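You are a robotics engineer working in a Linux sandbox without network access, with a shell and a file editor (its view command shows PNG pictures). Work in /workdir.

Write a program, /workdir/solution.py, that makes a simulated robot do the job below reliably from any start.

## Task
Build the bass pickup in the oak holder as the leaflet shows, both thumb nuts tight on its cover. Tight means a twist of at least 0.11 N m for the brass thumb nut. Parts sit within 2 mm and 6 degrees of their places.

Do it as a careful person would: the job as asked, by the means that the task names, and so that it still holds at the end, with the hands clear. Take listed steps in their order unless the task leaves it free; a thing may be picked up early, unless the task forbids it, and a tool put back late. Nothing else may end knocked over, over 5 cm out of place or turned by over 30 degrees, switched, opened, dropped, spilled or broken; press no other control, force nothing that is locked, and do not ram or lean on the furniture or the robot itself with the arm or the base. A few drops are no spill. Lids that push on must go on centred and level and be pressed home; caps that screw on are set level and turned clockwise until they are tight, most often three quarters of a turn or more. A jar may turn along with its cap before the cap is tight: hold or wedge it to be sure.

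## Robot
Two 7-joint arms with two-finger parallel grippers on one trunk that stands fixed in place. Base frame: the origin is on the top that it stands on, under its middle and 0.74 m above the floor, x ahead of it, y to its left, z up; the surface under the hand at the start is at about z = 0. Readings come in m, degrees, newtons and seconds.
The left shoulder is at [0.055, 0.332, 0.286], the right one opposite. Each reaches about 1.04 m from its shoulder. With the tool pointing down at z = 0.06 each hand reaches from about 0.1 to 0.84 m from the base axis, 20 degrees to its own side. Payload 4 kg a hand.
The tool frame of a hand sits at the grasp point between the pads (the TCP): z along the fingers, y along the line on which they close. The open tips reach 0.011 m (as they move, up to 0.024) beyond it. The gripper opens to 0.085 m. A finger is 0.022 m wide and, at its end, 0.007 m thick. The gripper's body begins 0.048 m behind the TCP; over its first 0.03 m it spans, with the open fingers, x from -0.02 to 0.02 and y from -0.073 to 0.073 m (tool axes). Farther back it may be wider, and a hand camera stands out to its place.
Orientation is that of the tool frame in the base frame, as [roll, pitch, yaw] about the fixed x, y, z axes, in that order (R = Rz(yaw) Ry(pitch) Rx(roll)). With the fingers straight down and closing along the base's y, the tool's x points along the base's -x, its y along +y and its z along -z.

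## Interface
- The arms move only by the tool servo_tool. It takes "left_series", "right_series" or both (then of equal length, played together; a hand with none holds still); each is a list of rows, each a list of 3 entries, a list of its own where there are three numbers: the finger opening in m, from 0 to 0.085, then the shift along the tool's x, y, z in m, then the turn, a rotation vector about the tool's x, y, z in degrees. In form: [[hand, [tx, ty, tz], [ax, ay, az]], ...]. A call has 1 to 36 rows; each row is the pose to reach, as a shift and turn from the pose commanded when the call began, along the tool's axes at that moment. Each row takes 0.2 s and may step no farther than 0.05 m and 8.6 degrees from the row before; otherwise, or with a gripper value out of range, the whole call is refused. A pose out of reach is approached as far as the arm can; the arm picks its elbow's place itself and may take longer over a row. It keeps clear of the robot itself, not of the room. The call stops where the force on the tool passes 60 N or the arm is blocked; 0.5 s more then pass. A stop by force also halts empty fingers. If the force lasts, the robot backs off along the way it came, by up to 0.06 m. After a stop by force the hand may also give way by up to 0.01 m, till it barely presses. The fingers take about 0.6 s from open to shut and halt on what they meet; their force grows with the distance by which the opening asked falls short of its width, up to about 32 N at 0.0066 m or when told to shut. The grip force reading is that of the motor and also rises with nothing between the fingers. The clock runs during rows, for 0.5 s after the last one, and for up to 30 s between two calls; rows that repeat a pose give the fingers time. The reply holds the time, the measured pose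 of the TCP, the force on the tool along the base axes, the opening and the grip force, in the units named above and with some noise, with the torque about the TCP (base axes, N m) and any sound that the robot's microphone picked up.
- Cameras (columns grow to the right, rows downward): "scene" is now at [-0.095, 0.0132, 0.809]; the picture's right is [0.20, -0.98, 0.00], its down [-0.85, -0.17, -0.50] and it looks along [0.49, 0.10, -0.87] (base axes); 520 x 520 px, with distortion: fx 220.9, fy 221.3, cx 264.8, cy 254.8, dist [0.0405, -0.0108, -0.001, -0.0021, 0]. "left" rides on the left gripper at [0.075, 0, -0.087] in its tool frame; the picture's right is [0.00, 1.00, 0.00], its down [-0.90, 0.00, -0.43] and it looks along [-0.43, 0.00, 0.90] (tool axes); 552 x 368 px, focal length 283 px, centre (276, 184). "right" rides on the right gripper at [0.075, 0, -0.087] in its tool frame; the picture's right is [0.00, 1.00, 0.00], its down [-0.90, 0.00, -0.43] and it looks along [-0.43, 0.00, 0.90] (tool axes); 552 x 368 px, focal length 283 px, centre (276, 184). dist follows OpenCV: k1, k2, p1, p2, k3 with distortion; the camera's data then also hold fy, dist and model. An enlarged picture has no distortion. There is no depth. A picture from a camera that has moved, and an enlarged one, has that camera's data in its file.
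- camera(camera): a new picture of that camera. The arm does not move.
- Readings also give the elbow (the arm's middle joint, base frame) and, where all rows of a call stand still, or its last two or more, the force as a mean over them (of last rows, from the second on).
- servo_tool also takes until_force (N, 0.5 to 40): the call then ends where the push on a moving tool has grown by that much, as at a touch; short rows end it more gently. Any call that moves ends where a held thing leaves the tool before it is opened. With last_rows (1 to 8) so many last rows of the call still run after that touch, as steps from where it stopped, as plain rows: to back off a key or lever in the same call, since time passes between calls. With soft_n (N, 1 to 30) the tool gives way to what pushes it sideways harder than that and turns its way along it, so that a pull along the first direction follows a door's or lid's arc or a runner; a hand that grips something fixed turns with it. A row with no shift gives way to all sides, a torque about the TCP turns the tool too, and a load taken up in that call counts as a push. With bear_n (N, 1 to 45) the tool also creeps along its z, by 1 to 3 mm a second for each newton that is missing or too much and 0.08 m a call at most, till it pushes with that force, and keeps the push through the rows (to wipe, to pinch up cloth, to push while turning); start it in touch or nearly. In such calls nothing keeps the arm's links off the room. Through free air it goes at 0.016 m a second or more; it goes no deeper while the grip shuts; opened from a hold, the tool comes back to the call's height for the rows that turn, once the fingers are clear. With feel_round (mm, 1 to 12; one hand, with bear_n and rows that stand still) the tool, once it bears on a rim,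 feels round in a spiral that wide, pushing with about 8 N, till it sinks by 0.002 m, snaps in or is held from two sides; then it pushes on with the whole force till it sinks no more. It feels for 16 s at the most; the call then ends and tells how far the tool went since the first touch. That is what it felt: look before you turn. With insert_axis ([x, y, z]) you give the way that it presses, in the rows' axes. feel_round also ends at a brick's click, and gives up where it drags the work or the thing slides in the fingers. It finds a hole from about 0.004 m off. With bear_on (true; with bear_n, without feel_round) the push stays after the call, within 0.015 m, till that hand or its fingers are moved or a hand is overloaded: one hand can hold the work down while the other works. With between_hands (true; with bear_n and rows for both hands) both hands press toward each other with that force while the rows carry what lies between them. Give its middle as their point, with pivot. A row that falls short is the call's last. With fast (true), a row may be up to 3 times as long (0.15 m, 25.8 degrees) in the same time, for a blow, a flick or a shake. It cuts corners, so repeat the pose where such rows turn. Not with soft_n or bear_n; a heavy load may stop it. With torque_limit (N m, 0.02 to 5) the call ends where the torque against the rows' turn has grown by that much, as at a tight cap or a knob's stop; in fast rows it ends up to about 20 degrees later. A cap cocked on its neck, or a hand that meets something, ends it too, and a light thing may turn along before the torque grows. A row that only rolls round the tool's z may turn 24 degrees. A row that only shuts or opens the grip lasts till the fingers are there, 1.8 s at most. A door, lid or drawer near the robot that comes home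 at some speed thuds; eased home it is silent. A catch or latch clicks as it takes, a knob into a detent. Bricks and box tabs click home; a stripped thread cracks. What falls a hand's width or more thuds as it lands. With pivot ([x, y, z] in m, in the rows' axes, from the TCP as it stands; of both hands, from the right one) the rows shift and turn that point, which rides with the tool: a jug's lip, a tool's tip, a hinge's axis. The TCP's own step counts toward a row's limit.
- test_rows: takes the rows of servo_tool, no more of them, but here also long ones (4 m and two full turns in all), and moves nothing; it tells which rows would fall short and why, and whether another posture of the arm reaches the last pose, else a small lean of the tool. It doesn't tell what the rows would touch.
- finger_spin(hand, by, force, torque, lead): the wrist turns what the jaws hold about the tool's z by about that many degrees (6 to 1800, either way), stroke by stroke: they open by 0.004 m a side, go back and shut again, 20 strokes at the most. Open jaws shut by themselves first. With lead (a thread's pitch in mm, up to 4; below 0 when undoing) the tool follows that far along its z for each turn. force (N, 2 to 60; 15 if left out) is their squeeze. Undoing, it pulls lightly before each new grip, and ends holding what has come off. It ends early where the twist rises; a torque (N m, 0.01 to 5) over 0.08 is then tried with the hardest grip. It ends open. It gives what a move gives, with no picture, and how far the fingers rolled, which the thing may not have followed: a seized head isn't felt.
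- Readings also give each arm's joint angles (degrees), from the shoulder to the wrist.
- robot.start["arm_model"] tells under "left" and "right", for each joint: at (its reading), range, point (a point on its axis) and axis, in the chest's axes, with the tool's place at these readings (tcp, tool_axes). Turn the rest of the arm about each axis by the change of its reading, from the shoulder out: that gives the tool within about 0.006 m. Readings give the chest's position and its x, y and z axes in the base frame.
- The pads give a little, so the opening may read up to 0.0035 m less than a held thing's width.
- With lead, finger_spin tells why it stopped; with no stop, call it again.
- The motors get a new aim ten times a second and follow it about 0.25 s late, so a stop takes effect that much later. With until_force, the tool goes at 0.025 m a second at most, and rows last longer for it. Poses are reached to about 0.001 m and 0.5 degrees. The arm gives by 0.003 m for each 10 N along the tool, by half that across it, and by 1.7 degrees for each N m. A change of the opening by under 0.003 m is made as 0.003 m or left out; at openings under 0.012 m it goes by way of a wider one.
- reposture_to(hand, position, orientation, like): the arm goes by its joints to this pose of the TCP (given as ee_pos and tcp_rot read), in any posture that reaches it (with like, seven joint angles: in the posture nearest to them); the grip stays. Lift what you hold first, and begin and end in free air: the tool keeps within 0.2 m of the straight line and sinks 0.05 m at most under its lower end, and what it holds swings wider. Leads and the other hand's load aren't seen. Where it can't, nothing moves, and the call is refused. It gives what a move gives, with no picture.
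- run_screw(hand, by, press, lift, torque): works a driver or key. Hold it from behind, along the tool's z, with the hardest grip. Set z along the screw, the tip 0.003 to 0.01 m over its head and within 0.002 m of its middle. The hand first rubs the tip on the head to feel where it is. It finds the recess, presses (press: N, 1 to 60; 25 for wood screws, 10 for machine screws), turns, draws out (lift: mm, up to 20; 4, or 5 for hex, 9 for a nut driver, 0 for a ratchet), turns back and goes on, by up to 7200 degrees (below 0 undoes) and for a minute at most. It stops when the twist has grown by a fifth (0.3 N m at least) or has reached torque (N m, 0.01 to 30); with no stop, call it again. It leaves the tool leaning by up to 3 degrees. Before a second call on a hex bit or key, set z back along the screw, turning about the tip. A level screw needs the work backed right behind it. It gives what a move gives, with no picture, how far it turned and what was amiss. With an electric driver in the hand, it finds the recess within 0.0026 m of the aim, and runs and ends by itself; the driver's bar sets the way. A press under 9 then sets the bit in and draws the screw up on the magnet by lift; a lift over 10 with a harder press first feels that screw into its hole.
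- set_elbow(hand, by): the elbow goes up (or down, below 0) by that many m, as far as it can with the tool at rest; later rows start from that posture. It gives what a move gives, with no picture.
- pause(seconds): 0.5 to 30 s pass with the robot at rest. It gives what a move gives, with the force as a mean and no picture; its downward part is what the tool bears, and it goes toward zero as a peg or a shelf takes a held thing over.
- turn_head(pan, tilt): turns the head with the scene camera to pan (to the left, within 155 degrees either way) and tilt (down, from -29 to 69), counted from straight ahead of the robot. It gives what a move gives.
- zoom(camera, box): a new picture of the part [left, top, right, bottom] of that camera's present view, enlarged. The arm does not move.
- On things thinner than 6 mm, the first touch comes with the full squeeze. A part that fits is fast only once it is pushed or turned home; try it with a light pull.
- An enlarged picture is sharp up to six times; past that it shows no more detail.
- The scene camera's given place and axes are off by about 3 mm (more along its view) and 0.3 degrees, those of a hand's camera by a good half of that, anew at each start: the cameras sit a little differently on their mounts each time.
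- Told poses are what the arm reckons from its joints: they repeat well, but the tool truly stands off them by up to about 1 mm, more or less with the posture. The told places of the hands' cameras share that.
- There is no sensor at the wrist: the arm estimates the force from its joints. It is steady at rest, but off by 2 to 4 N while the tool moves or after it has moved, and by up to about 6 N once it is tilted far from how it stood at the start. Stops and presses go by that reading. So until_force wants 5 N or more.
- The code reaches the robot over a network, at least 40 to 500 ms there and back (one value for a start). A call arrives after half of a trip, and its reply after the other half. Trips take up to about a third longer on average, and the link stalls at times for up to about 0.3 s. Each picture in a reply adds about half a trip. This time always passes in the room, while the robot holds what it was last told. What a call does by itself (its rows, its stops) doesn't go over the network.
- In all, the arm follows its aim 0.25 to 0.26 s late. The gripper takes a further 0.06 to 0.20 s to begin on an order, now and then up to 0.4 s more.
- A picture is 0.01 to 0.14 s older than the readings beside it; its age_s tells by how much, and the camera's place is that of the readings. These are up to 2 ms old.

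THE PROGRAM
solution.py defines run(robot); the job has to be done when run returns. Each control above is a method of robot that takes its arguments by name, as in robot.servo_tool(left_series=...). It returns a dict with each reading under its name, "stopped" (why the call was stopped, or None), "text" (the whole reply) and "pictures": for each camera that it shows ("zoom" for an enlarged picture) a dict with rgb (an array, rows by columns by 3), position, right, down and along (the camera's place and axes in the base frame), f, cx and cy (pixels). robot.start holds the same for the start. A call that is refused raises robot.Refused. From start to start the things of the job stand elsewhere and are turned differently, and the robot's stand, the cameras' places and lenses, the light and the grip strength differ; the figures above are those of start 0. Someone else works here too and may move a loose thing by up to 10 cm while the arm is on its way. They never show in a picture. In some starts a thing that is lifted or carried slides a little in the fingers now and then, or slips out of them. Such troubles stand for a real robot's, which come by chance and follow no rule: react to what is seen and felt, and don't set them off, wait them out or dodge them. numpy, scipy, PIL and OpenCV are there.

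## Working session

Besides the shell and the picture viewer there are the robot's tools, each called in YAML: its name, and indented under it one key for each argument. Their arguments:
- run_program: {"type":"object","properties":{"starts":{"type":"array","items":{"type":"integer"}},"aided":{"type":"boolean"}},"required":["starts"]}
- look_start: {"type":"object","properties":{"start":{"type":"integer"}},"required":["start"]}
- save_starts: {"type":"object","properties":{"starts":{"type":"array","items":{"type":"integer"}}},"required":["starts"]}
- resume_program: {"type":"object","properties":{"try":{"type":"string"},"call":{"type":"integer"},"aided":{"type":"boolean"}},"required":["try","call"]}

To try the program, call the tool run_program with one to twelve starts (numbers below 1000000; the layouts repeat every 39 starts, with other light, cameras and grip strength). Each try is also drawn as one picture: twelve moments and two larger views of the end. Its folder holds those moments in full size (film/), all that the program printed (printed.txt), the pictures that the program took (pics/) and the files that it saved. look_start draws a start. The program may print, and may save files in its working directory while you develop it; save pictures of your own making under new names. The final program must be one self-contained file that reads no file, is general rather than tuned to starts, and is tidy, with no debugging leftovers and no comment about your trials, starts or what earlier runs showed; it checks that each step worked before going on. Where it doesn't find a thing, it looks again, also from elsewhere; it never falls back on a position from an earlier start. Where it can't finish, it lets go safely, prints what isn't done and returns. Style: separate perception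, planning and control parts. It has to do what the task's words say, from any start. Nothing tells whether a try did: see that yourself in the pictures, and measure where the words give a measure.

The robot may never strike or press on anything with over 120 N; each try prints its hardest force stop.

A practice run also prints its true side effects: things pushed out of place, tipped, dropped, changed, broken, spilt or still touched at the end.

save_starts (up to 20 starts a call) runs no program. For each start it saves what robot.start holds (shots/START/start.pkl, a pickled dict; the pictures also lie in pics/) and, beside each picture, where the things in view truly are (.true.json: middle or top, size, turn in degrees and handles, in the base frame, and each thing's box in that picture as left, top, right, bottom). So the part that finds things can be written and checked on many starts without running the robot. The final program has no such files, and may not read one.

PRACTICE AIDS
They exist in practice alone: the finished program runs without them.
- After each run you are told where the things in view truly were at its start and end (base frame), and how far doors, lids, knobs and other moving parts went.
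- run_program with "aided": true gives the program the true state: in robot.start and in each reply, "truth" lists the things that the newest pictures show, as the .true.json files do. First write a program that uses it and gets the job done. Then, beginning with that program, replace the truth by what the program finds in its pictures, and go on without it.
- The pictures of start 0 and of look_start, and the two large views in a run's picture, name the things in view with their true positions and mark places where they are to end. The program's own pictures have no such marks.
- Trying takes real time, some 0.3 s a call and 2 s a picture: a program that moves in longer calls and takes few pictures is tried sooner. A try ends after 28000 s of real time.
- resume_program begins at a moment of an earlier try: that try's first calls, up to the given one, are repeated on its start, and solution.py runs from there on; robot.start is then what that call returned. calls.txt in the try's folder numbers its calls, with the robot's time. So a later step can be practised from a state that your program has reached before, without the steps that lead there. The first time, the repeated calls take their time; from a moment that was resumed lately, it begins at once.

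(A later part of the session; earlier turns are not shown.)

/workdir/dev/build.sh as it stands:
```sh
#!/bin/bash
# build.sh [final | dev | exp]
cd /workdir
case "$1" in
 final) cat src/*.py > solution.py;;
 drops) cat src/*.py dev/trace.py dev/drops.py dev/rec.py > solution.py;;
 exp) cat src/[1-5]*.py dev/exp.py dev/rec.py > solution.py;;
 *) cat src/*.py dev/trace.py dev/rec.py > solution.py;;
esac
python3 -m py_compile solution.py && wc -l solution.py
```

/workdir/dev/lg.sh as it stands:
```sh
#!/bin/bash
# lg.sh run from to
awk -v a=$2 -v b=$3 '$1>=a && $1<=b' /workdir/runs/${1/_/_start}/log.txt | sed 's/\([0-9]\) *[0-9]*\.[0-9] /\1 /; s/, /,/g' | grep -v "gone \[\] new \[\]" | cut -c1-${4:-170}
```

```bash
cd /workdir && cat src/50_control.py src/60_job.py
```

```text
# ======================================================================================
# Control: the calls to the robot
# ======================================================================================

TOUCH = 7.0  # newtons at which a guarded move ends


class Setback(Exception):
    """A step did not work out; the message tells which."""


class Rig:
    def __init__(self, robot):
        self.robot, start = robot, robot.start
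        chest = shift(*np.multiply(start['chest position'], 1000))
        chest[:3, :3] = np.transpose(start['chest axes'])
        self.arms = [Arm(name, start['arm_model'][name], chest) for name in ('right', 'left')]
        self.lenses = start['pictures']
        self.read(start)
        for arm in self.arms:
            arm.aim = arm.tool

    def read(self, reply):
        for arm in self.arms:
            arm.q = np.array(reply[f'{arm.name}_joint angles'], float)
            arm.gap = 1000 * reply[f'{arm.name}_finger_gap']
            arm.tool = shift(*np.multiply(reply[f'{arm.name}_ee_pos'], 1000))
            arm.tool[:3, :3] = Rotation.from_euler('xyz', reply[f'{arm.name}_tcp_rot'], degrees=True).as_matrix()

    def call(self, control, **arguments):
        try:
            return getattr(self.robot, control)(**arguments)
        except self.robot.Refused as refusal:
            raise Setback(f'{control} was refused: {refusal}') from None

    def act(self, arm, goal, control, **arguments):
        """Makes a call that moves an arm toward a goal, and keeps track of the pose that it is told to hold."""
        reply = self.call(control, **arguments)
        self.read(reply)
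        arrived = goal is not None and not reply['stopped'] and norm(arm.tool[:3, 3] - goal[:3, 3]) < 4
        arm.aim = goal if arrived else arm.tool
        return reply

    def hop(self, arm, q):
        """Goes to a posture by the joints; if that is refused, the servo takes the tool along the same path."""
        goal = arm.kinematics.forward(q)
        angles = Rotation.from_matrix(goal[:3, :3]).as_euler('xyz', degrees=True)
        try:
            stopped = self.act(arm, goal, 'reposture_to', hand=arm.name, position=(goal[:3, 3] / 1000).tolist(),
                               orientation=angles.tolist(), like=q.tolist())['stopped']
        except Setback:
            path = np.linspace(arm.q, q, int(abs(q - arm.q).max() / 15) + 2)[1:]
            stopped = any(self.move(arm, pose) for pose in arm.kinematics.forward(path))
        if stopped:
            raise Setback(f'the {arm.name} arm was stopped on its way')

    def move(self, arm, goal, stride=15.0, wait=0, **options):
        """Moves the tool along a straight line; tells whether it was stopped on the way."""
        way = inverse(arm.aim) @ goal
        offset, twist = way[:3, 3], rotation_vector(way)
        count = int(min(36 - wait, max(norm(offset) / stride, norm(twist) / 6) + 1))
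        rows = [[arm.asked_gap / 1000, (share * offset / 1000).tolist(), (share * twist).tolist()]
                for share in np.arange(1, count + 1) / count]
        options[f'{arm.name}_series'] = rows + rows[-1:] * wait
        return bool(self.act(arm, goal, 'servo_tool', **options)['stopped'])

    def lower(self, arm, goal, force=TOUCH, stride=4.0):
        """Moves until the goal or a touch; gives the height above the goal at which the tool ends."""
        self.move(arm, goal, stride, until_force=force)
        return arm.tool[2, 3] - goal[2, 3]

    @staticmethod
    def trimmed(arm, goal):
        """The goal, offset by the level distance by which the tool now lags behind its aim."""
        return shift(*(arm.aim - arm.tool)[:2, 3].clip(-1.5, 1.5)) @ goal

    def set_fingers(self, arm, gap):
        arm.asked_gap = float(min(gap, WIDE_OPEN))
        self.move(arm, arm.aim, wait=1)

    def spin(self, arm, angle, torque, pitch):
        """Grips a nut, turns it and lets it go; gives the reason if the turn ended early."""
        reply = self.act(arm, None, 'finger_spin', hand=arm.name, by=angle, force=15, torque=torque,
                         lead=pitch if angle > 0 else -pitch)
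        return reply['stopped'] or ''

    def zoom(self, camera, pose, points):
        """An enlarged picture that takes in the points."""
        lens = self.lenses[camera]
        size = np.array(lens['rgb'].shape[1::-1], float)
        local = apply(inverse(pose), points)
        uv = ([lens['cx'], lens['cy']] + lens['f'] * local[:, :2] / np.maximum(local[:, 2:], 1)).clip(0, size)
        half = size / 2 * np.clip((np.ptp(uv, axis=0) / size).max() + 0.02, 1 / 6, 1)
        centre = ((uv.min(0) + uv.max(0)) / 2).clip(half, size - half)
        return self.call('zoom', camera=camera, box=np.r_[centre - half, centre + half].tolist())['pictures']['zoom']

    def overlook(self, points):
        """A view of the points from the head."""
        picture = self.zoom('scene', camera_pose(self.lenses['scene']), points)
        return self.masked(View(picture, camera_pose(picture)))

    def look(self, arm, points):
        """A view of the points from a hand; the place of its camera also gives that of the tool."""
        picture = self.zoom(arm.name, arm.tool @ arm.camera, points)
        arm.tool = camera_pose(picture) @ inverse(CAMERA_MOUNT)
        return self.masked(View(picture, arm.tool @ arm.camera))

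    def finger_view(self, arm):
        """A view of the hand's own fingers, in the tool frame."""
        points = np.vstack([pad.corners() for pad in finger_pads(arm.gap + 16)])
        return View(self.zoom(arm.name, CAMERA_MOUNT, points), CAMERA_MOUNT)

    def masked(self, view):
        for arm in self.arms:
            hand = hand_balls(arm.gap)
            centres, radii = arm.balls(arm.q, hand)
            centres[-len(hand):] = apply(arm.tool, hand[:, :3])
            view.mask_balls(centres, np.where(radii > 35, 1.2 * radii, radii))
            if norm(arm.tool[:3, 3] - view.eye) < 150:
                view.usable &= view.beside([pad.moved(arm.tool) for pad in finger_pads(arm.gap)])
        return view


# ======================================================================================
# The job
# ======================================================================================

TIGHT = 0.15  # newton metres from which a nut counts as tight; the task asks for 0.11 at least
FIRM = 0.22  # newton metres for the last stroke on a nut; a weak grip slides before that
PITCH = 0.7  # of the studs' thread
STROKES = 36  # twice as many as a nut needs
ATTEMPTS = 80  # steps for each part
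PATIENCE = 12  # how often the same setback is borne for one part


class Job:
    def __init__(self, robot):
        self.rig = Rig(robot)
        self.planner = Planner(self.rig.arms)
        self.arm = self.rig.arms[0]  # the one at work; the other waits at rest
        self.bench = None
        self.tight = set()  # the seats of the nuts that were felt to be tight
        self.unseen = None  # where a part has left the hand and has not been looked at since

    @property
    def arms(self):
        return [self.arm, self.planner.other(self.arm)]

    # Getting about

    def check_grip(self):
        arm = self.arm
        if arm.held and not arm.grips(arm.held):
            lost, arm.held = arm.held.moved(arm.tool), None
            self.unseen = lost.middle * [1, 1, 0] + [0, 0, 20]
            raise Setback(f'the {lost.shape.name} has slipped out of the fingers')

    def rise(self):
        """Takes the hand straight up out of the clutter; an empty one then opens wide, to clear its view."""
        arm = self.arm
        missing = HOVER - lowest(arm.aim, wrapped(min(arm.gap, 30), arm.held))
        if missing > 5:
            self.rig.move(arm, raised(arm.aim, missing), stride=10)
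        self.check_grip()
        if not arm.held and arm.asked_gap < WIDE_OPEN:
            self.rig.set_fingers(arm, WIDE_OPEN)

    def travel(self, arm, q):
        if arm is not self.arm:
            self.travel(self.arm, REST)
            self.arm = arm
        for _ in range(4):
            if abs(arm.q - q).max() < 1:
                return
            for posture in self.planner.route(arm, q, arm.held) or ():
                self.rig.hop(arm, posture)
                self.check_grip()
                if abs(arm.q - posture).max() > 12:
                    break
            else:
                if norm(arm.tool[:3, 3] - arm.kinematics.forward(q)[:3, 3]) < 5:
                    return
        raise Setback(f'the {arm.name} arm has no way to its next place')

    def over(self, move):
        """Whether the arm is near enough to the top of a move to go on without changing its posture."""
        return move.arm is self.arm and abs(move.q - self.arm.q).max() < 25 and apart(
            self.arm.tool, move.tool) < 15 and angle_between(self.arm.tool, move.tool) < 8

    def line_up(self, move):
        self.rig.move(self.arm, raised(move.tool, self.arm.aim[2, 3] - move.tool[2, 3]), stride=8)

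    # Looking

    def get_ready(self):
        """Takes both arms out of the way and finds how their cameras sit."""
        for arm in self.rig.arms[::-1]:
            self.arm = arm
            self.travel(arm, REST)
            self.rig.set_fingers(arm, WIDE_OPEN)
            for _ in range(3):
                camera, support = locate_camera(self.rig.finger_view(arm), arm.gap)
                if support > SURE:
                    arm.camera = camera
                    break
            else:
                raise Setback(f'the {arm.name} camera does not show the fingers')

    def find_holder(self):
        for ys in ((-100, 750), (-100, 350), (100, 550), (300, 750), (-500, 0), (-750, -300)):
            seen = find(self.rig.overlook(grid((150, 470), ys)), HOLDER, lambda points: abs(points[:, 0] - 330) < 220)
            for holder in sorted(seen, key=lambda thing: -thing.support):
                holder = settle(self.rig.overlook(holder.corners(30)), holder, 6, 3)
                if holder.support > SURE:
                    return holder
        raise Setback('the holder is not to be seen')

    def survey(self):
        """Maps the work place from the head, then puts the map right by close looks."""
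        bench = self.bench = self.planner.bench = Bench(self.find_holder())
        hidden = [thing for thing in (bench.leaflet, bench.pole_block) if not locate(self.rig.overlook(thing.corners(50)), thing)]
        for x, y, _ in grid((-200, 0, 200), (-240, 0, 240)):
            bench.observe(self.rig.overlook(apply(bench.axes, grid((x - 135, x + 135), (y - 150, y + 150), (0, 20)))))
        if not any(bench.register(self.look_at(bench.frame[:3, 3], distance), reach=16) for distance in (250, 210, 300)):
            raise Setback('the holder cannot be measured')
        bench.follow()
        for thing in hidden:
            with contextlib.suppress(Setback):
                locate(self.look_from(thing.middle, 280, thing.corners(50)), thing)

    def look_from(self, point, distance, points, **directions):
        move = self.planner.viewpoint(point, distance, self.arms, **directions)
        if not move:
            raise Setback('a place is out of sight of the hands')
        self.travel(move.arm, move.q)
        return self.rig.look(self.arm, points)

    def look_at(self, point, distance=250):
        return self.look_from(point, distance, point + grid((-110, 110), (-110, 110)))

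    def search(self, seat):
        """The loose parts for a seat that have given the least trouble. If none is known, or only such as
        have given much, the hand looks for others, in the likeliest places first."""
        bench = self.bench
        for looks in range(7):
            things = [thing for thing in bench.loose if thing.shape is seat.shape]
            least = min(map(bench.troubles, things), default=None)
            if things and (least < 3 or looks > 1):
                return [thing for thing in things if bench.troubles(thing) == least]
            with contextlib.suppress(Setback):
                bench.observe(self.look_at(bench.likeliest()))
        self.unseen = bench.target(seat)[:3, 3]  # it may be in its seat after all
        raise Setback(f'no {seat.shape.name} is to be found')

    # Handling

    def next_part(self, seat):
        """The part to go for, and the move if it has one; it may be a neighbour that is in the way."""
        planner, things = self.planner, self.bench.strays or self.search(seat)
        thing, move = planner.fetching(things, seat, self.arms)
        if not move:
            thing, move = planner.fetching([other for thing in things for other in planner.neighbours(thing)], None, self.arms)
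        return thing or random.choice(things), move

    def approach(self, thing, move, seat):
        """Goes to a part, and gives the move for it once a close look has borne it out."""
        for visit in range(3):
            if not move:
                break
            before = replace(thing)
            self.travel(move.arm, move.q)
            self.bench.observe(self.rig.look(self.arm, thing.corners(35)))
            if thing not in self.bench.loose:
                raise Setback(f'the {thing.shape.name} has gone from its place')
            adapted, move = self.planner.adapted(move, before, thing), self.planner.fetching([thing], seat, self.arms)[1]
            if move and self.over(move):
                return move
            if adapted and (visit or not move):
                return adapted
        raise Setback(f'the {thing.shape.name} cannot be got at')

    def pick(self, thing, move):
        arm, rig = self.arm, self.rig
        arm.asked_gap = move.gap
        self.line_up(move)
        if rig.lower(arm, move.tool) < 2:
            rig.set_fingers(arm, 0)
            if arm.grips(move.held):
                self.bench.loose.remove(thing)
                arm.held = move.held
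                return self.rise()
            rig.set_fingers(arm, max(move.gap, arm.gap + RELEASE))
        raise Setback(f'the fingers did not get hold of the {thing.shape.name}')

    def drag(self, thing, move):
        """Draws a part over the bench with the shut fingertips on its top."""
        arm, rig = self.arm, self.rig
        self.bench.failures.append(thing.middle)
        arm.asked_gap = 0.0
        self.line_up(move)
        self.unseen = thing.middle + move.stroke / 2
        depth = 4 + thing.askew * (thing.top - thing.bottom) / 2
        if rig.lower(arm, raised(move.tool, -depth), force=8, stride=3) < depth + 3:
            rig.move(arm, raised(arm.aim, -2))
            rig.move(arm, shift(*move.stroke) @ arm.aim, stride=4, until_force=30)
            thing.pose = shift(*(arm.tool - move.tool)[:2, 3]) @ thing.pose

    def fetch(self, seat):
        """Picks up a part, or draws it into the open; if that fails, its place is looked at afresh."""
        thing, move = self.next_part(seat)
        try:
            move = self.approach(thing, move, seat)
            (self.pick if move.stroke is None else self.drag)(thing, move)
        except Setback:
            self.bench.forget(thing)
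            self.unseen = thing.middle
            raise

    def let_go(self, gap):
        self.rig.set_fingers(self.arm, gap)
        thing, self.arm.held = self.arm.held.moved(self.arm.tool), None
        return thing

    def set_down(self):
        """Leaves the held part on a free spot, to be taken afresh."""
        arm, bench = self.arm, self.bench
        move = self.planner.setting_down(arm) or self.planner.straight_down(arm)
        self.travel(arm, move.q)
        height = self.rig.lower(arm, raised(move.tool, -2))
        self.check_grip()
        if height > 7:
            bench.doubt[norm(bench.cells - arm.held.moved(move.tool).middle) < 50] = 1
            raise Setback(f'the spot for the {arm.held.shape.name} is taken')
        thing = self.let_go(move.gap)
        if thing.shape.round or thing.lean < 30:
            bench.loose.append(thing.moved(shift(z=-thing.bottom)))
        else:
            self.unseen = thing.middle
            self.rig.move(arm, arm.aim @ shift(z=-35), stride=5)  # it leans on a finger until that is drawn back

    def aim(self, seat):
        """Measures the held part and the pickup in one picture; tells whether the part showed as it should."""
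        arm, bench = self.arm, self.bench
        view = self.rig.look(arm, np.vstack([Thing(seat.shape, bench.target(seat)).corners(25), arm.held.moved(arm.tool).corners(5)]))
        arm.held = measure_held(view, arm.tool, arm.held)
        blockers = arm.held.moved(arm.tool).solids
        view.usable &= view.beside(blockers)
        if bench.register(view, blockers) and seat.host.host:
            bench.remeasure(view, seat.host)
        return arm.held.support > 0.25

    def bring(self, seat):
        """Takes the held part to above its seat; gives the move into it, or None if this grip has none."""
        arm = self.arm
        for visit in range(4):
            move = self.planner.best(arm, self.planner.placings(arm.held, seat))
            if not move or visit and self.over(move):
                return move
            self.travel(arm, move.q)
            if not self.aim(seat):
                break
        return None

    def insert(self, seat, move):
        """Lowers the held part into its seat, gently; tells whether it went all the way."""
        arm, rig, planner = self.arm, self.rig, self.planner
        self.line_up(move)
        for nudge in ((0, 0), (0, 0), (1, 0), (-1, 0), (0, 0.7), (0, -0.7), (2, 0), (-2, 0)):
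            rig.lower(arm, raised(planner.seating(arm.held, seat, arm.tool), seat.entry + 4), stride=8)
            self.check_grip()
            if not self.aim(seat) or not planner.placings(arm.held, seat):
                break
            goal = planner.seating(arm.held, seat, arm.tool) @ shift(*nudge)
            rig.move(arm, rig.trimmed(arm, raised(goal, seat.entry + 3)))
            stop = planner.release_height(goal, seat)
            for _ in range(2):
                height = stop - 1 + rig.lower(arm, rig.trimmed(arm, raised(goal, stop - 1)), force=6, stride=1)
                self.check_grip()
                if height < stop + seat.slack:
                    return True
                if height > seat.entry - 2:
                    break
            rig.move(arm, raised(arm.aim, max(3, seat.entry + 4 - height)), stride=3)
        return False

    def tighten(self, seat, loosen=0):
        """Screws down the nut on a stud, after some strokes the other way, until it is tight in two strokes running."""
        move = self.planner.screwing(seat, self.arms)
        if not move:
            raise Setback(f'the {seat.name} cannot be got at')
        self.travel(move.arm, move.q)
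        arm, rig, bench = self.arm, self.rig, self.bench
        bench.register(rig.look(arm, Thing(NUT, bench.target(seat)).corners(25)))
        self.unseen = bench.target(seat)[:3, 3]
        move.tool[:3, 3] = self.planner.seating(NUT_GRIP, seat, move.tool)[:3, 3]
        arm.asked_gap, stops = move.gap, 0
        self.line_up(move)
        if rig.lower(arm, move.tool) > 3:
            raise Setback(f'the fingers did not get round the {seat.name}')
        for stroke in [-STROKE] * loosen + [STROKE] * STROKES:
            rig.move(arm, move.tool @ turn(z=-stroke / 2))
            stop = rig.spin(arm, stroke, TIGHT if stops < 2 else FIRM, PITCH)
            if stops == 2:
                return self.tight.add(seat)
            if arm.gap < NUT.width or 'nothing' in stop or 'blocked' in stop:
                break
            stops = stops + 1 if stroke > 0 and 'torque asked' in stop else 0
        raise Setback(f'the {seat.name} did not get tight')

    def place(self, seat):
        """Puts the held part into its seat, or sets it down where it is easier to take or out of the way."""
        move = self.bring(seat)
        if not move:
            return self.set_down()
        self.unseen = self.bench.target(seat)[:3, 3]
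        if not self.insert(seat, move):
            self.rise()
            return self.set_down()
        self.let_go(move.gap)
        if seat.shape is NUT:
            self.rise()
            self.tighten(seat)

    def confirm(self, seat):
        """A part counts as seated only once it is seen to be. A long one needs a view from the side for that."""
        bench = self.bench
        part = Thing(seat.shape, bench.target(seat))
        for swerve in (None, 20) if seat.shape.round else (0, 25):
            if swerve is None:
                view = self.rig.look(self.arm, part.corners(25))
            else:
                azimuths = heading(bench.frame) + swerve + np.array([90, -90])
                view = self.look_from(part.middle, 190, part.corners(15), azimuths=azimuths, slants=(-38, 35, -28))
            bench.register(view, part.solids)
            seen, seated = bench.inspect(view, seat)
            if seated:
                return bench.accept(view, seat)
        seat.pose = None
        if seat.shape is NUT and seen.support > SURE:
            self.tight.discard(seat)
            seat.pose = inverse(bench.frame) @ seen.pose
        elif seat in self.tight:
            bench.accept(view, seat)
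        elif seen.support > SURE and not seat.shape.round and possible(seen, bench.built):
            bench.loose.append(seen)

    def review(self, seat):
        """Looks where a part has left the hand: it may be in its seat, on the pickup or on the bench."""
        bench, point = self.bench, self.unseen
        if norm(point - bench.target(seat)[:3, 3]) < 70:
            self.confirm(seat)
        self.unseen = None
        if seat.pose is None:
            bench.suspect(point)
            bench.observe(self.look_at(point, 210))

    def attempt(self, seat):
        self.rise()
        if self.arm.held:
            self.place(seat)
        elif self.unseen is not None:
            self.review(seat)
        elif seat.pose is None:
            self.fetch(seat)
        else:
            self.tighten(seat, loosen=2)

    def done(self, seat):
        return self.unseen is None and seat.pose is not None and (seat.shape is not NUT or seat in self.tight)

    def build(self):
        for seat in self.bench.seats[1:]:
            setbacks = Counter()
            for _ in range(ATTEMPTS):
                try:
                    self.attempt(seat)
                except Setback as setback:
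                    setbacks[str(setback)] += 1
                if self.done(seat) or PATIENCE in setbacks.values():
                    break
            if not self.done(seat):
                trouble = max(setbacks, key=setbacks.get, default='it does not sit right')
                raise Setback(f'the {seat.name} could not be put in: {trouble}')

    def finish(self):
        """Lets go safely and takes the hand away."""
        arm = self.arm
        with contextlib.suppress(Setback):
            if arm.held:
                self.rise()
                self.set_down()
        with contextlib.suppress(Setback):
            if arm.held:
                move = self.planner.straight_down(arm)
                self.rig.lower(arm, move.tool)
                self.let_go(move.gap)
            if self.bench:
                self.rise()
            self.travel(arm, REST)

    def undone(self):
        seats = self.bench.seats if self.bench else leaflet_steps()
        return [seat.name for seat in seats if seat.pose is None or seat.shape is NUT and seat not in self.tight]


def run(robot):
    job = Job(robot)
    try:
        job.get_ready()
        job.survey()
        job.build()
    except Setback as reason:
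        print(f'Giving up: {reason}.')
    job.finish()
    undone = job.undone()
    print(f'Not done: {", ".join(undone)}.' if undone else 'The pickup is built and both thumb nuts are tight.')
```

```bash
cd /workdir && export OMP_NUM_THREADS=1 OPENBLAS_NUM_THREADS=1 && python3 dev/resume.py 024_10 231 "near coil" 12 "job.unseen=np.array([320,-181,20.])"
```

```text
2337 solution.py
state at 229 near coil
```

resume_program:
  try: "024_start10"
  call: 229

```text
start 10: the program ran to its end; ended at 678 s after 61 calls; force stops 0; side effects: none; picture: runs/033_start10/film.png
truly, at the start (base frame, m): pickup base plate middle [0.215, -0.141, 0.019], turned -83.0 degrees; bar magnet middle [0.315, -0.111, 0.003], turned 66.0 degrees; wound coil middle [0.389, 0.167, 0.007], turned 88.0 degrees; bar magnet middle [0.392, -0.084, 0.003], turned -122.0 degrees; wound coil middle [0.225, 0.066, 0.007], turned 95.0 degrees; steel pole middle [0.157, 0.174, 0.01], turned 7.0 degrees; steel pole middle [0.265, 0.179, 0.01], turned 83.0 degrees; steel pole middle [0.189, 0.311, 0.01], turned 133.0 degrees; steel pole middle [0.514, 0.339, 0.01], turned -77.0 degrees; steel pole middle [0.173, 0.13, 0.01], turned 23.0 degrees; steel pole middle [0.407, 0.349, 0.01], turned 169.0 degrees; steel pole middle [0.474, 0.366, 0.01], turned 95.0 degrees; steel pole middle [0.434, 0.029, 0.01], turned -16.0 degrees; steel pole middle [0.408, 0.247, 0.01], turned -62.0 degrees; pickup cover middle [0.466, 0.131, 0.012], turned -86.0 degrees; brass thumb nut middle [0.27, 0.101, 0.006], turned 109.0 degrees
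truly, at the end (base frame, m): pickup base plate middle [0.335, 0.077, 0.035], turned -90.0 degrees; bar magnet middle [0.322, 0.076, 0.024], turned 90.0 degrees; wound coil middle [0.347, 0.076, 0.035], turned 90.0 degrees; bar magnet middle [0.347, 0.076, 0.024], turned -90.0 degrees; wound coil middle [0.322, 0.076, 0.035], turned -90.0 degrees; steel pole middle [0.265, 0.179, 0.01], turned 83.0 degrees; steel pole middle [0.434, 0.029, 0.01], turned -16.0 degrees; pickup cover middle [0.466, 0.131, 0.012], turned -86.0 degrees; brass thumb nut middle [0.27, 0.101, 0.006], turned 109.0 degrees
undone ['far pole 1', 'far pole 2', 'far pole 3'] ['16 no coil is to be found']
real time 52 cpu 18
```

```bash
cd /workdir && export OMP_NUM_THREADS=1 OPENBLAS_NUM_THREADS=1 && dev/lg.sh 033_10 0 200 170 | grep -v "register\|remeasure\|held\|attempt" | head -50; python3 dev/resume.py 024_33 504 "cover" 16
```

```text
   2 look_at [[254.4,-222.6,8.0]] -> view
   2 observe gone [] new ['pole@[343.6,-165.2,4.6] h54 up0.00 s0.51']
   4 look_at [[474.2,-42.3,8.0]] -> view
   6 look_at [[54.1,-22.9,8.0]] -> view
   8 look_at [[554.3,-162.2,8.0]] -> view
  10 look_at [[274.1,-2.6,8.0]] -> view
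  12 look_at [[573.7,297.8,8.0]] -> view
  16 look_at [[534.1,17.8,8.0]] -> view
  16 !! SETBACK near coil no coil is to be found
  18 inspect False [0.1,-0.9,1.5,0.8,1.2,-0.7] s0.13
  20 inspect False [0.3,0.5,-0.1,-0.2,-0.0,-0.1] s0.00
  22 look_at [[322.2,76.0,28.3],210] -> view
  24 look_at [[254.1,-22.6,8.0]] -> view
  24 observe gone [] new ['coil@[319.0,-181.0,12.8] h59 up0.01 s0.78','pole@[278.2,236.5,15.5] h-3 up0.16 s0.66']
  24 fetching [coil@[319.0,-181.0,12.8] h59 up0.01 s0.78,Move(left [319.0,-181.0,38.6] tilt0 yaw-121 gap30 c0.6)]
  26 observe gone ['pole@[343.6,-165.2,4.6] h54 up0.00 s0.51'] new []
  26 fetching [coil@[320.0,-181.8,12.8] h60 up0.01 s0.96,Move(left [320.0,-181.8,38.6] tilt0 yaw-120 gap30 c0.0)]
  28 lower -0.1 err [ 0.2 -0.4] z 38.5
  30 bring [near coil] -> None
  30 setting_down Move(left [192.3,-162.3,31.6] tilt-1 yaw91 gap26 c6.6)
  34 lower 2.4 err [ 0.5 -0.6] z 32.0
  41 look_at [[174.9,-163.3,13.5],210] -> view
  41 observe gone [] new ['coil@[180.3,-165.2,7.0] h90 up1.00 s0.80']
  41 fetching [coil@[180.3,-165.2,7.0] h90 up1.00 s0.80,Move(left [180.3,-165.2,31.4] tilt0 yaw90 gap39 c4.3)]
  43 fetching [coil@[180.6,-165.1,7.0] h90 up1.00 s0.84,Move(left [180.6,-165.1,31.4] tilt0 yaw90 gap39 c4.0)]
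  45 lower -0.0 err [ 0.1 -0. ] z 31.4
  49 bring [near coil] -> Move(left [322.1,75.4,59.3] tilt-0 yaw90 gap27 c0.0)
  51 lower -0.2 err [0.3 0.1] z 75.6
  54 lower -0.1 err [ 0.3 -0.6] z 65.5
  54 insert near coil True
  59 inspect True [-0.2,0.2,0.2,0.0,-0.1,0.4] s0.70
2337 solution.py
state at 504 cover
```

resume_program:
  try: "024_start33"
  call: 504

```text
start 33: the program ran to its end; ended at 1255 s after 53 calls; force stops 0; side effects: none; picture: runs/034_start33/film.png
truly, at the start (base frame, m): pickup base plate middle [0.288, 0.033, 0.019], turned 53.0 degrees; bar magnet middle [0.239, 0.176, 0.003], turned 23.0 degrees; bar magnet middle [0.478, 0.401, 0.003], turned -78.0 degrees; wound coil middle [0.476, 0.55, 0.007], turned -96.0 degrees; steel pole middle [0.416, 0.545, 0.01], turned 143.0 degrees; steel pole middle [0.373, 0.427, 0.01], turned -3.0 degrees; steel pole middle [0.404, 0.39, 0.01], turned -4.0 degrees; steel pole middle [0.459, 0.328, 0.01], turned 8.0 degrees; pickup cover middle [0.445, 0.198, 0.012], turned -68.0 degrees; burnt valve middle [0.296, -0.151, 0.063], turned -105.0 degrees; output valve middle [0.242, -0.151, 0.063], turned -62.0 degrees; pickup leaflet middle [0.617, 0.293, 0.133], turned -90.0 degrees; burnt valve middle [0.296, -0.215, 0.063], turned -55.0 degrees; scrap tray middle [0.429, -0.181, 0.015], turned -90.0 degrees; pole block middle [0.259, 0.492, 0.006], turned -90.0 degrees; output valve middle [0.242, -0.215, 0.063], turned -122.0 degrees
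truly, at the end (base frame, m): pickup base plate middle [0.335, 0.277, 0.035], turned 90.0 degrees; wound coil middle [0.323, 0.277, 0.035], turned -90.0 degrees; wound coil middle [0.347, 0.278, 0.035], turned -90.0 degrees; steel pole middle [0.323, 0.277, 0.037], turned 98.0 degrees; steel pole middle [0.323, 0.295, 0.037], turned -125.0 degrees; steel pole middle [0.347, 0.296, 0.037], turned 123.0 degrees; steel pole middle [0.347, 0.277, 0.037], turned -34.0 degrees; steel pole middle [0.323, 0.313, 0.037], turned -78.0 degrees; steel pole middle [0.347, 0.241, 0.037], turned -101.0 degrees; steel pole middle [0.347, 0.313, 0.037], turned 34.0 degrees; steel pole middle [0.347, 0.259, 0.037], turned -20.0 degrees; steel pole middle [0.322, 0.241, 0.037], turned -169.0 degrees; steel pole middle [0.323, 0.259, 0.037], turned 124.0 degrees; pickup cover middle [0.335, 0.277, 0.033], turned -90.0 degrees; brass thumb nut middle [0.327, 0.417, 0.006], turned 114.0 degrees; brass thumb nut middle [0.172, 0.102, 0.006], turned 176.0 degrees
undone ['right thumb nut', 'left thumb nut'] ['12 the cover has slipped out of the fingers']
real time 51 cpu 13
```

```bash
cd /workdir && export OMP_NUM_THREADS=1 OPENBLAS_NUM_THREADS=1 && dev/lg.sh 034_33 0 200 170 | grep -v "register\|remeasure\|held\|attempt" | head -50; cat src/30_perception.py
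```

```text
   3 look_at [[194.2,115.5,8.0]] -> view
   5 look_at [[513.5,257.1,8.0]] -> view
   5 observe gone [] new ['cover@[397.5,258.4,26.4] h-89 up-0.01 s0.80']
   5 fetching [cover@[397.5,258.4,26.4] h-89 up-0.01 s0.80,Move(left [398.8,206.4,46.4] tilt0 yaw91 gap33 c8.6)]
   7 fetching [cover@[397.5,258.4,26.4] h-89 up-0.01 s0.80,Move(left [398.8,206.4,46.4] tilt0 yaw91 gap33 c8.2)]
   9 lower -0.3 err [-0.4  0.1] z 46.1
  11 bring [cover] -> None
  11 setting_down Move(left [446.7,42.6,40.8] tilt0 yaw150 gap36 c3.7)
  12 !! SETBACK cover the cover has slipped out of the fingers
  15 look_at [[382.2,169.7,20.0],210] -> view
  15 observe gone [] new ['cover@[384.7,128.2,26.8] h65 up0.01 s0.81']
  15 fetching [cover@[384.7,128.2,26.8] h65 up0.01 s0.81,Move(left [362.8,81.0,46.9] tilt0 yaw65 gap40 c6.7)]
  17 fetching [cover@[384.4,128.1,26.7] h65 up0.01 s0.98,Move(left [362.6,80.9,46.7] tilt0 yaw65 gap40 c6.5)]
  19 lower -0.2 err [ 0.1 -0.1] z 46.5
  21 bring [cover] -> None
  21 setting_down Move(left [296.4,74.2,41.0] tilt0 yaw-30 gap36 c5.0)
  26 lower 2.5 err [ 0.1 -0.1] z 41.5
  33 look_at [[334.6,36.0,27.5],210] -> view
  33 observe gone [] new ['cover@[334.6,36.4,12.2] h150 up1.00 s0.78']
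  33 fetching [cover@[334.6,36.4,12.2] h150 up1.00 s0.78,Move(left [334.6,36.4,29.5] tilt0 yaw-30 gap68 c4.0)]
  35 fetching [cover@[334.9,36.5,12.2] h150 up1.00 s0.80,Move(left [334.9,36.5,29.6] tilt0 yaw-30 gap68 c3.3)]
  37 lower -0.6 err [-0.  0.] z 29.0
  41 bring [cover] -> Move(left [335.2,278.3,58.8] tilt0 yaw90 gap56 c2.2)
  43 lower 0.1 err [0.3 0.2] z 95.9
  46 lower -0.1 err [-0.6 -0.3] z 57.7
  46 insert cover True
  51 inspect True [-0.6,-0.2,-1.0,0.4,0.1,0.3] s0.38
# ======================================================================================
# Perception: pictures, and the fitting of drawings to their edges
# ======================================================================================

SIGHT_STEPS = np.r_[0.8, 1.6, 2.8, 4.5:46:4.5, 56, 75]  # distances from an edge at which its line of sight is tested
WINDOW, TEXEL = 15.0, 0.75  # half the width and the grain of the window in which a pole's shading is judged


def camera_pose(picture):
    pose = shift(*np.multiply(picture['position'], 1000))
    pose[:3, :3] = Rotation.from_matrix(np.transpose([picture[axis] for axis in ('right', 'down', 'along')])).as_matrix()
    return pose


def blurred(image, sigma):
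    return cv2.GaussianBlur(image.astype('f4'), (0, 0), sigma)


def sample(image, uv):
    """The image at pixel places (rows, columns, 2); zero outside it."""
    return cv2.remap(image, (uv - 0.5).astype('f4'), None, cv2.INTER_LINEAR)


class View:
    """A picture without distortion, its camera, its edges and the mask of what may be used of it."""

    def __init__(self, picture, pose):
        self.pose, self.eye = pose, pose[:3, 3]
        self.focal, self.centre = picture['f'], np.array([picture['cx'], picture['cy']])
        self.rgb = picture['rgb']
        light = blurred((self.rgb.astype('f4') / 255) ** 2.2, 1.0)  # in linear light, blur does not shift an edge
        smooth = np.dstack([light.mean(2), 1.8 * (light[..., 0] - light[..., 2])])
        dx, dy = cv2.Sobel(smooth, -1, 1, 0), cv2.Sobel(smooth, -1, 0, 1)
        # Edges as vectors at twice their angle, so that it does not matter which side is the darker one.
        self.tensor = blurred(np.dstack([(dx * dx - dy * dy).sum(2), 2 * (dx * dy).sum(2)]), 0.7)
        energy, glow = norm(self.tensor), blurred(smooth[..., 0] + 0.01, 3) ** 1.4
        self.grain = 5 * glow * np.percentile(energy / glow, 40) + 1e-9
        crest = np.maximum(energy - blurred(energy, 3), 0)  # leaves out the soft edges of shadows
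        self.field = unit(self.tensor) * (crest / (energy + self.grain))[..., None]
        self.usable = np.pad(np.ones(np.subtract(self.rgb.shape[:2], 6), 'u1'), 3)

    @cached_property
    def tints(self):
        """Brightness, warmth and redness of each pixel, as logarithms of their ratios to the bench's."""
        red, green, blue = cv2.split(np.log(blurred(self.rgb, 1.2) + 10))
        tints = np.dstack([green, red - blue, red - green])
        grey = tints[::3, ::3][(abs(red - blue - 0.07) + (green < np.median(green) - 0.5))[::3, ::3] < 0.2]
        return tints - np.median(grey, 0) if len(grey) else tints

    def project(self, points):
        local = (points - self.eye) @ self.pose[:3, :3]
        return self.centre + self.focal * local[..., :2] / np.maximum(local[..., 2:], 1)

    def rays(self, uv):
        return unit(np.insert((uv - self.centre) / self.focal, 2, 1, axis=-1) @ self.pose[:3, :3].T)

    def on_level(self, uv, z):
        """Where the rays through these pixels reach a height."""
        rays = self.rays(uv)
        return self.eye + rays * (z - self.eye[2]) / np.minimum(rays[..., 2:], -0.05)

    def scale(self, point):
        """Pixels to the millimetre near a point."""
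        return self.focal / max((point - self.eye) @ self.pose[:3, 2], 30)

    def bench_scale(self):
        return self.scale(self.on_level(np.array(self.usable.shape[::-1]) / 2, 10))

    def shows(self, points):
        return sample(self.usable, self.project(points)[None])[0] > 0 if len(points) else np.zeros(0, bool)

    def mask_balls(self, centres, radii):
        rows, columns = self.usable.shape
        rays = self.rays(np.stack(np.meshgrid(np.arange(2, columns, 4), np.arange(2, rows, 4)), -1))
        tangents = ((centres - self.eye) ** 2).sum(1) - radii ** 2
        outside = tangents > 400
        free = (rays @ (centres[outside] - self.eye).T < np.sqrt(tangents[outside])).all(-1)
        self.usable &= cv2.resize(free.astype('u1'), (columns, rows))

    def beside(self, solids):
        """The mask of the pixels that these solids leave free."""
        free = np.ones_like(self.usable)
        for solid in solids:
            outline = cv2.convexHull(self.project(solid.corners()).clip(-2e4, 2e4).astype('i4'))
            cv2.fillConvexPoly(free, outline, 0)
            cv2.polylines(free, [outline], True, 0, 5)
        return free

    def mask_edges(self, thing, blockers=()):
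        """Leaves out the edges that this thing accounts for, but not those of others that lie across it."""
        edges = self.edges(thing.shape, thing.pose, blockers)
        if len(edges):
            reach = 1 + 0.5 * self.scale(thing.middle)
            edges = edges[self.crossings(*self.trace(thing.pose, edges), reach)[1].max(1) > 0.5]
        ends = self.project(apply(thing.pose, edges[:, :1] + np.array([[-1.7], [1.7]]) * edges[:, 1:]))
        cv2.polylines(self.usable, list(ends.astype('i4')), False, 0, int(3 + self.scale(thing.middle)))

    def edges(self, shape, pose, blockers=()):
        """The edge samples of a shape, in its own frame, that are neither hidden nor seen end on."""
        back = inverse(pose)
        eye = apply(back, self.eye)
        edges = shape.edges(eye)
        sight = unit(eye - edges[:, 0])
        path = edges[:, 0] + SIGHT_STEPS[:, None, None] * sight
        clear = distances(path, shape.solids + [solid.moved(back) for solid in blockers]).min((0, 2)) > -0.15
        return edges[clear & (abs((sight * edges[:, 1]).sum(1)) < 0.95)]

    def trace(self, pose, edges):
        """Pixels of edge samples, their normals in the picture, and these at twice the angle."""
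        uv = self.project(apply(pose, edges[:, 0]))
        x, y = unit(self.project(apply(pose, edges[:, 0] + 0.1 * edges[:, 1])) - uv).T
        return uv, np.c_[y, -x], np.c_[y * y - x * x, -2 * x * y]

    def crossings(self, uv, normals, doubled, reach):
        """Offsets and strengths of the picture's edges that run alongside the samples."""
        steps = about(reach + 1.5, 0.75)
        places = uv[:, None] + steps[:, None] * normals[:, None]
        tensor = sample(self.tensor, places)
        along = np.maximum((tensor * doubled[:, None]).sum(-1), 0)
        before, at, after = (np.sqrt(along[:, k:len(steps) - 2 + k]) for k in range(3))
        offsets = steps[1:-1] + 0.375 * (before - after) / np.minimum(before - 2 * at + after, -1e-9)
        peak = (at > before) & (at >= after) & (sample(self.usable, places[:, 1:-1]) > 0)
        return np.where(peak, offsets, 0), peak * (along / (norm(tensor) + sample(self.grain, uv[:, None]) + 1e-9))[:, 1:-1]


def scan(view, shape, poses, shifts, step, blockers=()):
    """Tries each pose at each shift, a step apart, and gives the one that best suits the picture's edges."""
    blur = max(0.7, 0.45 * step * view.scale(poses[0][:3, 3]))
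    span = view.project(Thing(shape, poses[0]).middle + shifts)
    margin = 0.7 * (shape.length + shape.height) * view.scale(poses[0][:3, 3]) + 3 * blur
    (left, top), (right, bottom) = np.clip([span.min(0) - margin, span.max(0) + margin], 0, None).astype(int)
    window = np.s_[top:bottom, left:right]
    if not view.usable[window].any():
        return poses[len(poses) // 2]
    field = blurred(view.field[window] * view.usable[window][..., None], blur)
    scores = np.zeros((len(poses), len(shifts)))
    for score, pose in zip(scores, poses):
        edges = view.edges(shape, pose, blockers)
        edges = edges[(middles(min(len(edges), 90)) * len(edges)).astype(int)]
        if len(edges):
            doubled = view.trace(pose, edges)[2]
            places = view.project(apply(pose, edges[:, 0]) + shifts[:, None]) - (left, top)
            weights = (((1 + doubled @ doubled.T) / 2) ** 4).sum(1) ** -0.6  # edges in a rare direction count more
            score[:] = np.einsum('ijk,jk,j->i', sample(field, places), doubled, weights) / weights.sum()
    which, where = np.unravel_index(scores.argmax(), scores.shape)
    return shift(*shifts[where]) @ poses[which]


def all_round(matches, doubled):
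    """The mean match of some edges, marked down if those that run in one direction match badly."""
    angles = np.radians(np.arange(0, 360, 45))
    alike = ((1 + doubled @ [np.cos(angles), np.sin(angles)]) / 2) ** 4
    worst = ((matches @ alike + 0.5 * matches.mean()) / (alike.sum(0) + 0.5)).min()
    return np.sqrt(worst * matches.mean())


def fit(view, shape, pose, spread, reach, blockers=(), least=0.6):
    """The thing moved onto the picture's edges that lie within reach. The spread tells how far it may be
    off, as shifts along and turns about its own axes; its support suffers if under the least share of it shows."""
    scale = view.scale(pose[:3, 3])
    fine, noise = max(0.7, 0.2 * scale), max(1.0, 0.3 * scale)
    prior = np.diag(1 / np.maximum(spread, 1e-3) ** 2)
    twist, unhidden = np.zeros(6), view.edges(shape, pose, blockers)
    for wide in np.geomspace(max(reach * scale, 3 * fine), 3 * fine, 3):
        now = pose @ twisted(twist)
        edges = unhidden[view.shows(apply(now, unhidden[:, 0]))]
        if len(edges) < 12:
            return Thing(shape, pose, 0.0)
        uv, normals, doubled = view.trace(now, edges)
        offsets, strengths = view.crossings(uv, normals, doubled, wide)
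        slopes = np.transpose([((view.project(apply(pose @ twisted(twist + nudge), edges[:, 0])) - uv) * normals).sum(1)
                               for nudge in 0.1 * np.eye(6)]) / 0.1
        step = np.zeros(6)
        for width in np.geomspace(wide / 2, max(wide / 5, fine), 5):
            match = strengths * np.exp(-0.5 * ((offsets - (slopes @ step)[:, None]) / width) ** 2)
            weights = match / (match.sum(1, keepdims=True) + 0.3) / noise ** 2
            step = np.linalg.solve(slopes.T * weights.sum(1) @ slopes + prior,
                                   slopes.T @ (weights * offsets).sum(1) - prior @ twist)
        twist += step
    shown = min(1, len(edges) / (least * len(unhidden)))
    crispness = shape.crispness * (0.8 if Thing(shape, pose).on_edge else 1)  # on its edge, its ends hardly show
    return Thing(shape, pose @ twisted(twist), shown * all_round(match.max(1), doubled) / crispness)


def shadings(axis, blur):
    """Patterns of brightness in a window round a pole, whose axis has its z along the line of sight: the window's
    weights, orthonormal patterns of the surroundings and of the pole, and bands along the thirds of its side."""
    axis = axis * (1 if axis[2] < 0 else -1)
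    spots = (about(WINDOW, TEXEL) + 1j * about(WINDOW, TEXEL)[:, None]) * np.exp(-1j * np.arctan2(axis[1], axis[0]))
    along, across = spots.real, spots.imag
    radius, half = POLE.width / 2, (POLE.height / 2 - 0.3) * np.hypot(*axis[:2])
    bulge = -axis[2] * np.sqrt(np.maximum(radius ** 2 - across ** 2, 0))
    body = np.clip(0.5 + np.array([radius - abs(across), half + bulge - abs(along)]) / TEXEL, 0, 1).prod(0)
    end = body * np.clip(0.5 + (along - half + bulge) / TEXEL, 0, 1)
    stripes = [np.maximum(0, 1 - abs(across - middle) / 1.2) for middle in np.linspace(-6.6, 6.6, 12)]
    ground = [shade * slope for shade in (1, blurred(body, 3.5 / TEXEL)) for slope in (1 + 0 * along, along, across)]
    own = [(body - end) * pattern for pattern in stripes[2:-2] + [along]] + [end, end * along]
    patterns = np.dstack(ground + [blurred(np.dstack(stripes[2:-2] + own), blur / TEXEL)])
    roots = np.sqrt(np.clip(3 - ndimage.distance_transform_edt(body < 0.5) * TEXEL / 2, 0, 1)).reshape(-1, 1)
    basis = roots * np.linalg.qr(roots * patterns.reshape(len(roots), -1))[0]
    thirds = [abs(along - axis[2] * 0.8 * radius - k * 0.55 * half) < 0.2 * half + 0.8 for k in (-1, 0, 1)]
    bands = np.transpose([(third * stripe).ravel() for third in thirds for stripe in stripes])
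    return [part.astype('f4') for part in (roots[:, 0] ** 2, *np.hsplit(basis, [-len(own)]), bands / bands.sum(0))]


def gleam(view, pole, reach, turns):
    """Measures a pole on its side, whose outline is faint, by its shading: a light ridge from end to end.
    Its support is the share of the contrast round it that this explains."""
    ray = unit(pole.middle - view.eye)
    right = unit(np.cross(view.pose[:3, 1], ray))
    frame = np.array([right, np.cross(ray, right), ray])
    steps, size = about(WINDOW + reach, TEXEL), len(about(WINDOW, TEXEL))
    patch = sample(view.tints[..., 0], view.project(pole.middle + np.dstack(np.meshgrid(steps, steps)) @ frame[:2]))
    windows = np.lib.stride_tricks.sliding_window_view((patch - np.median(patch)).clip(-0.45, 0.8), (size, size))
    count, windows = len(windows), windows.reshape(-1, size * size)
    squares, supports = windows ** 2 + 0.025 ** 2, []
    for angle in turns:
        weights, ground, own, bands = shadings(frame @ pole.tipped(z=angle)[:3, 2], max(0.65, 1.4 / view.scale(pole.middle)))
        left, middle, right = np.split((windows @ bands).reshape(-1, 3, 12), [3, 9], 2)
        ridge = (middle.max(2) - np.maximum(left.min(2), right.min(2))).min(1)
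        contrast = norm(windows @ own) + 1e-6
        share = contrast ** 2 / (squares @ weights - norm(windows @ ground) ** 2)
        supports.append(share * np.clip(0.4 * ridge * np.sqrt(weights.sum()) / contrast, 0, 1))
    which, row, column = np.unravel_index(np.argmax(supports), (len(turns), count, count))
    middle = pole.middle + TEXEL * (np.array([column, row]) - count // 2) @ frame[:2]
    pose = shift(*view.on_level(view.project(middle), pole.middle[2]) - pole.middle) @ pole.tipped(z=turns[which])
    return Thing(POLE, pose, np.max(supports) * view.shows(middle[None])[0])
```

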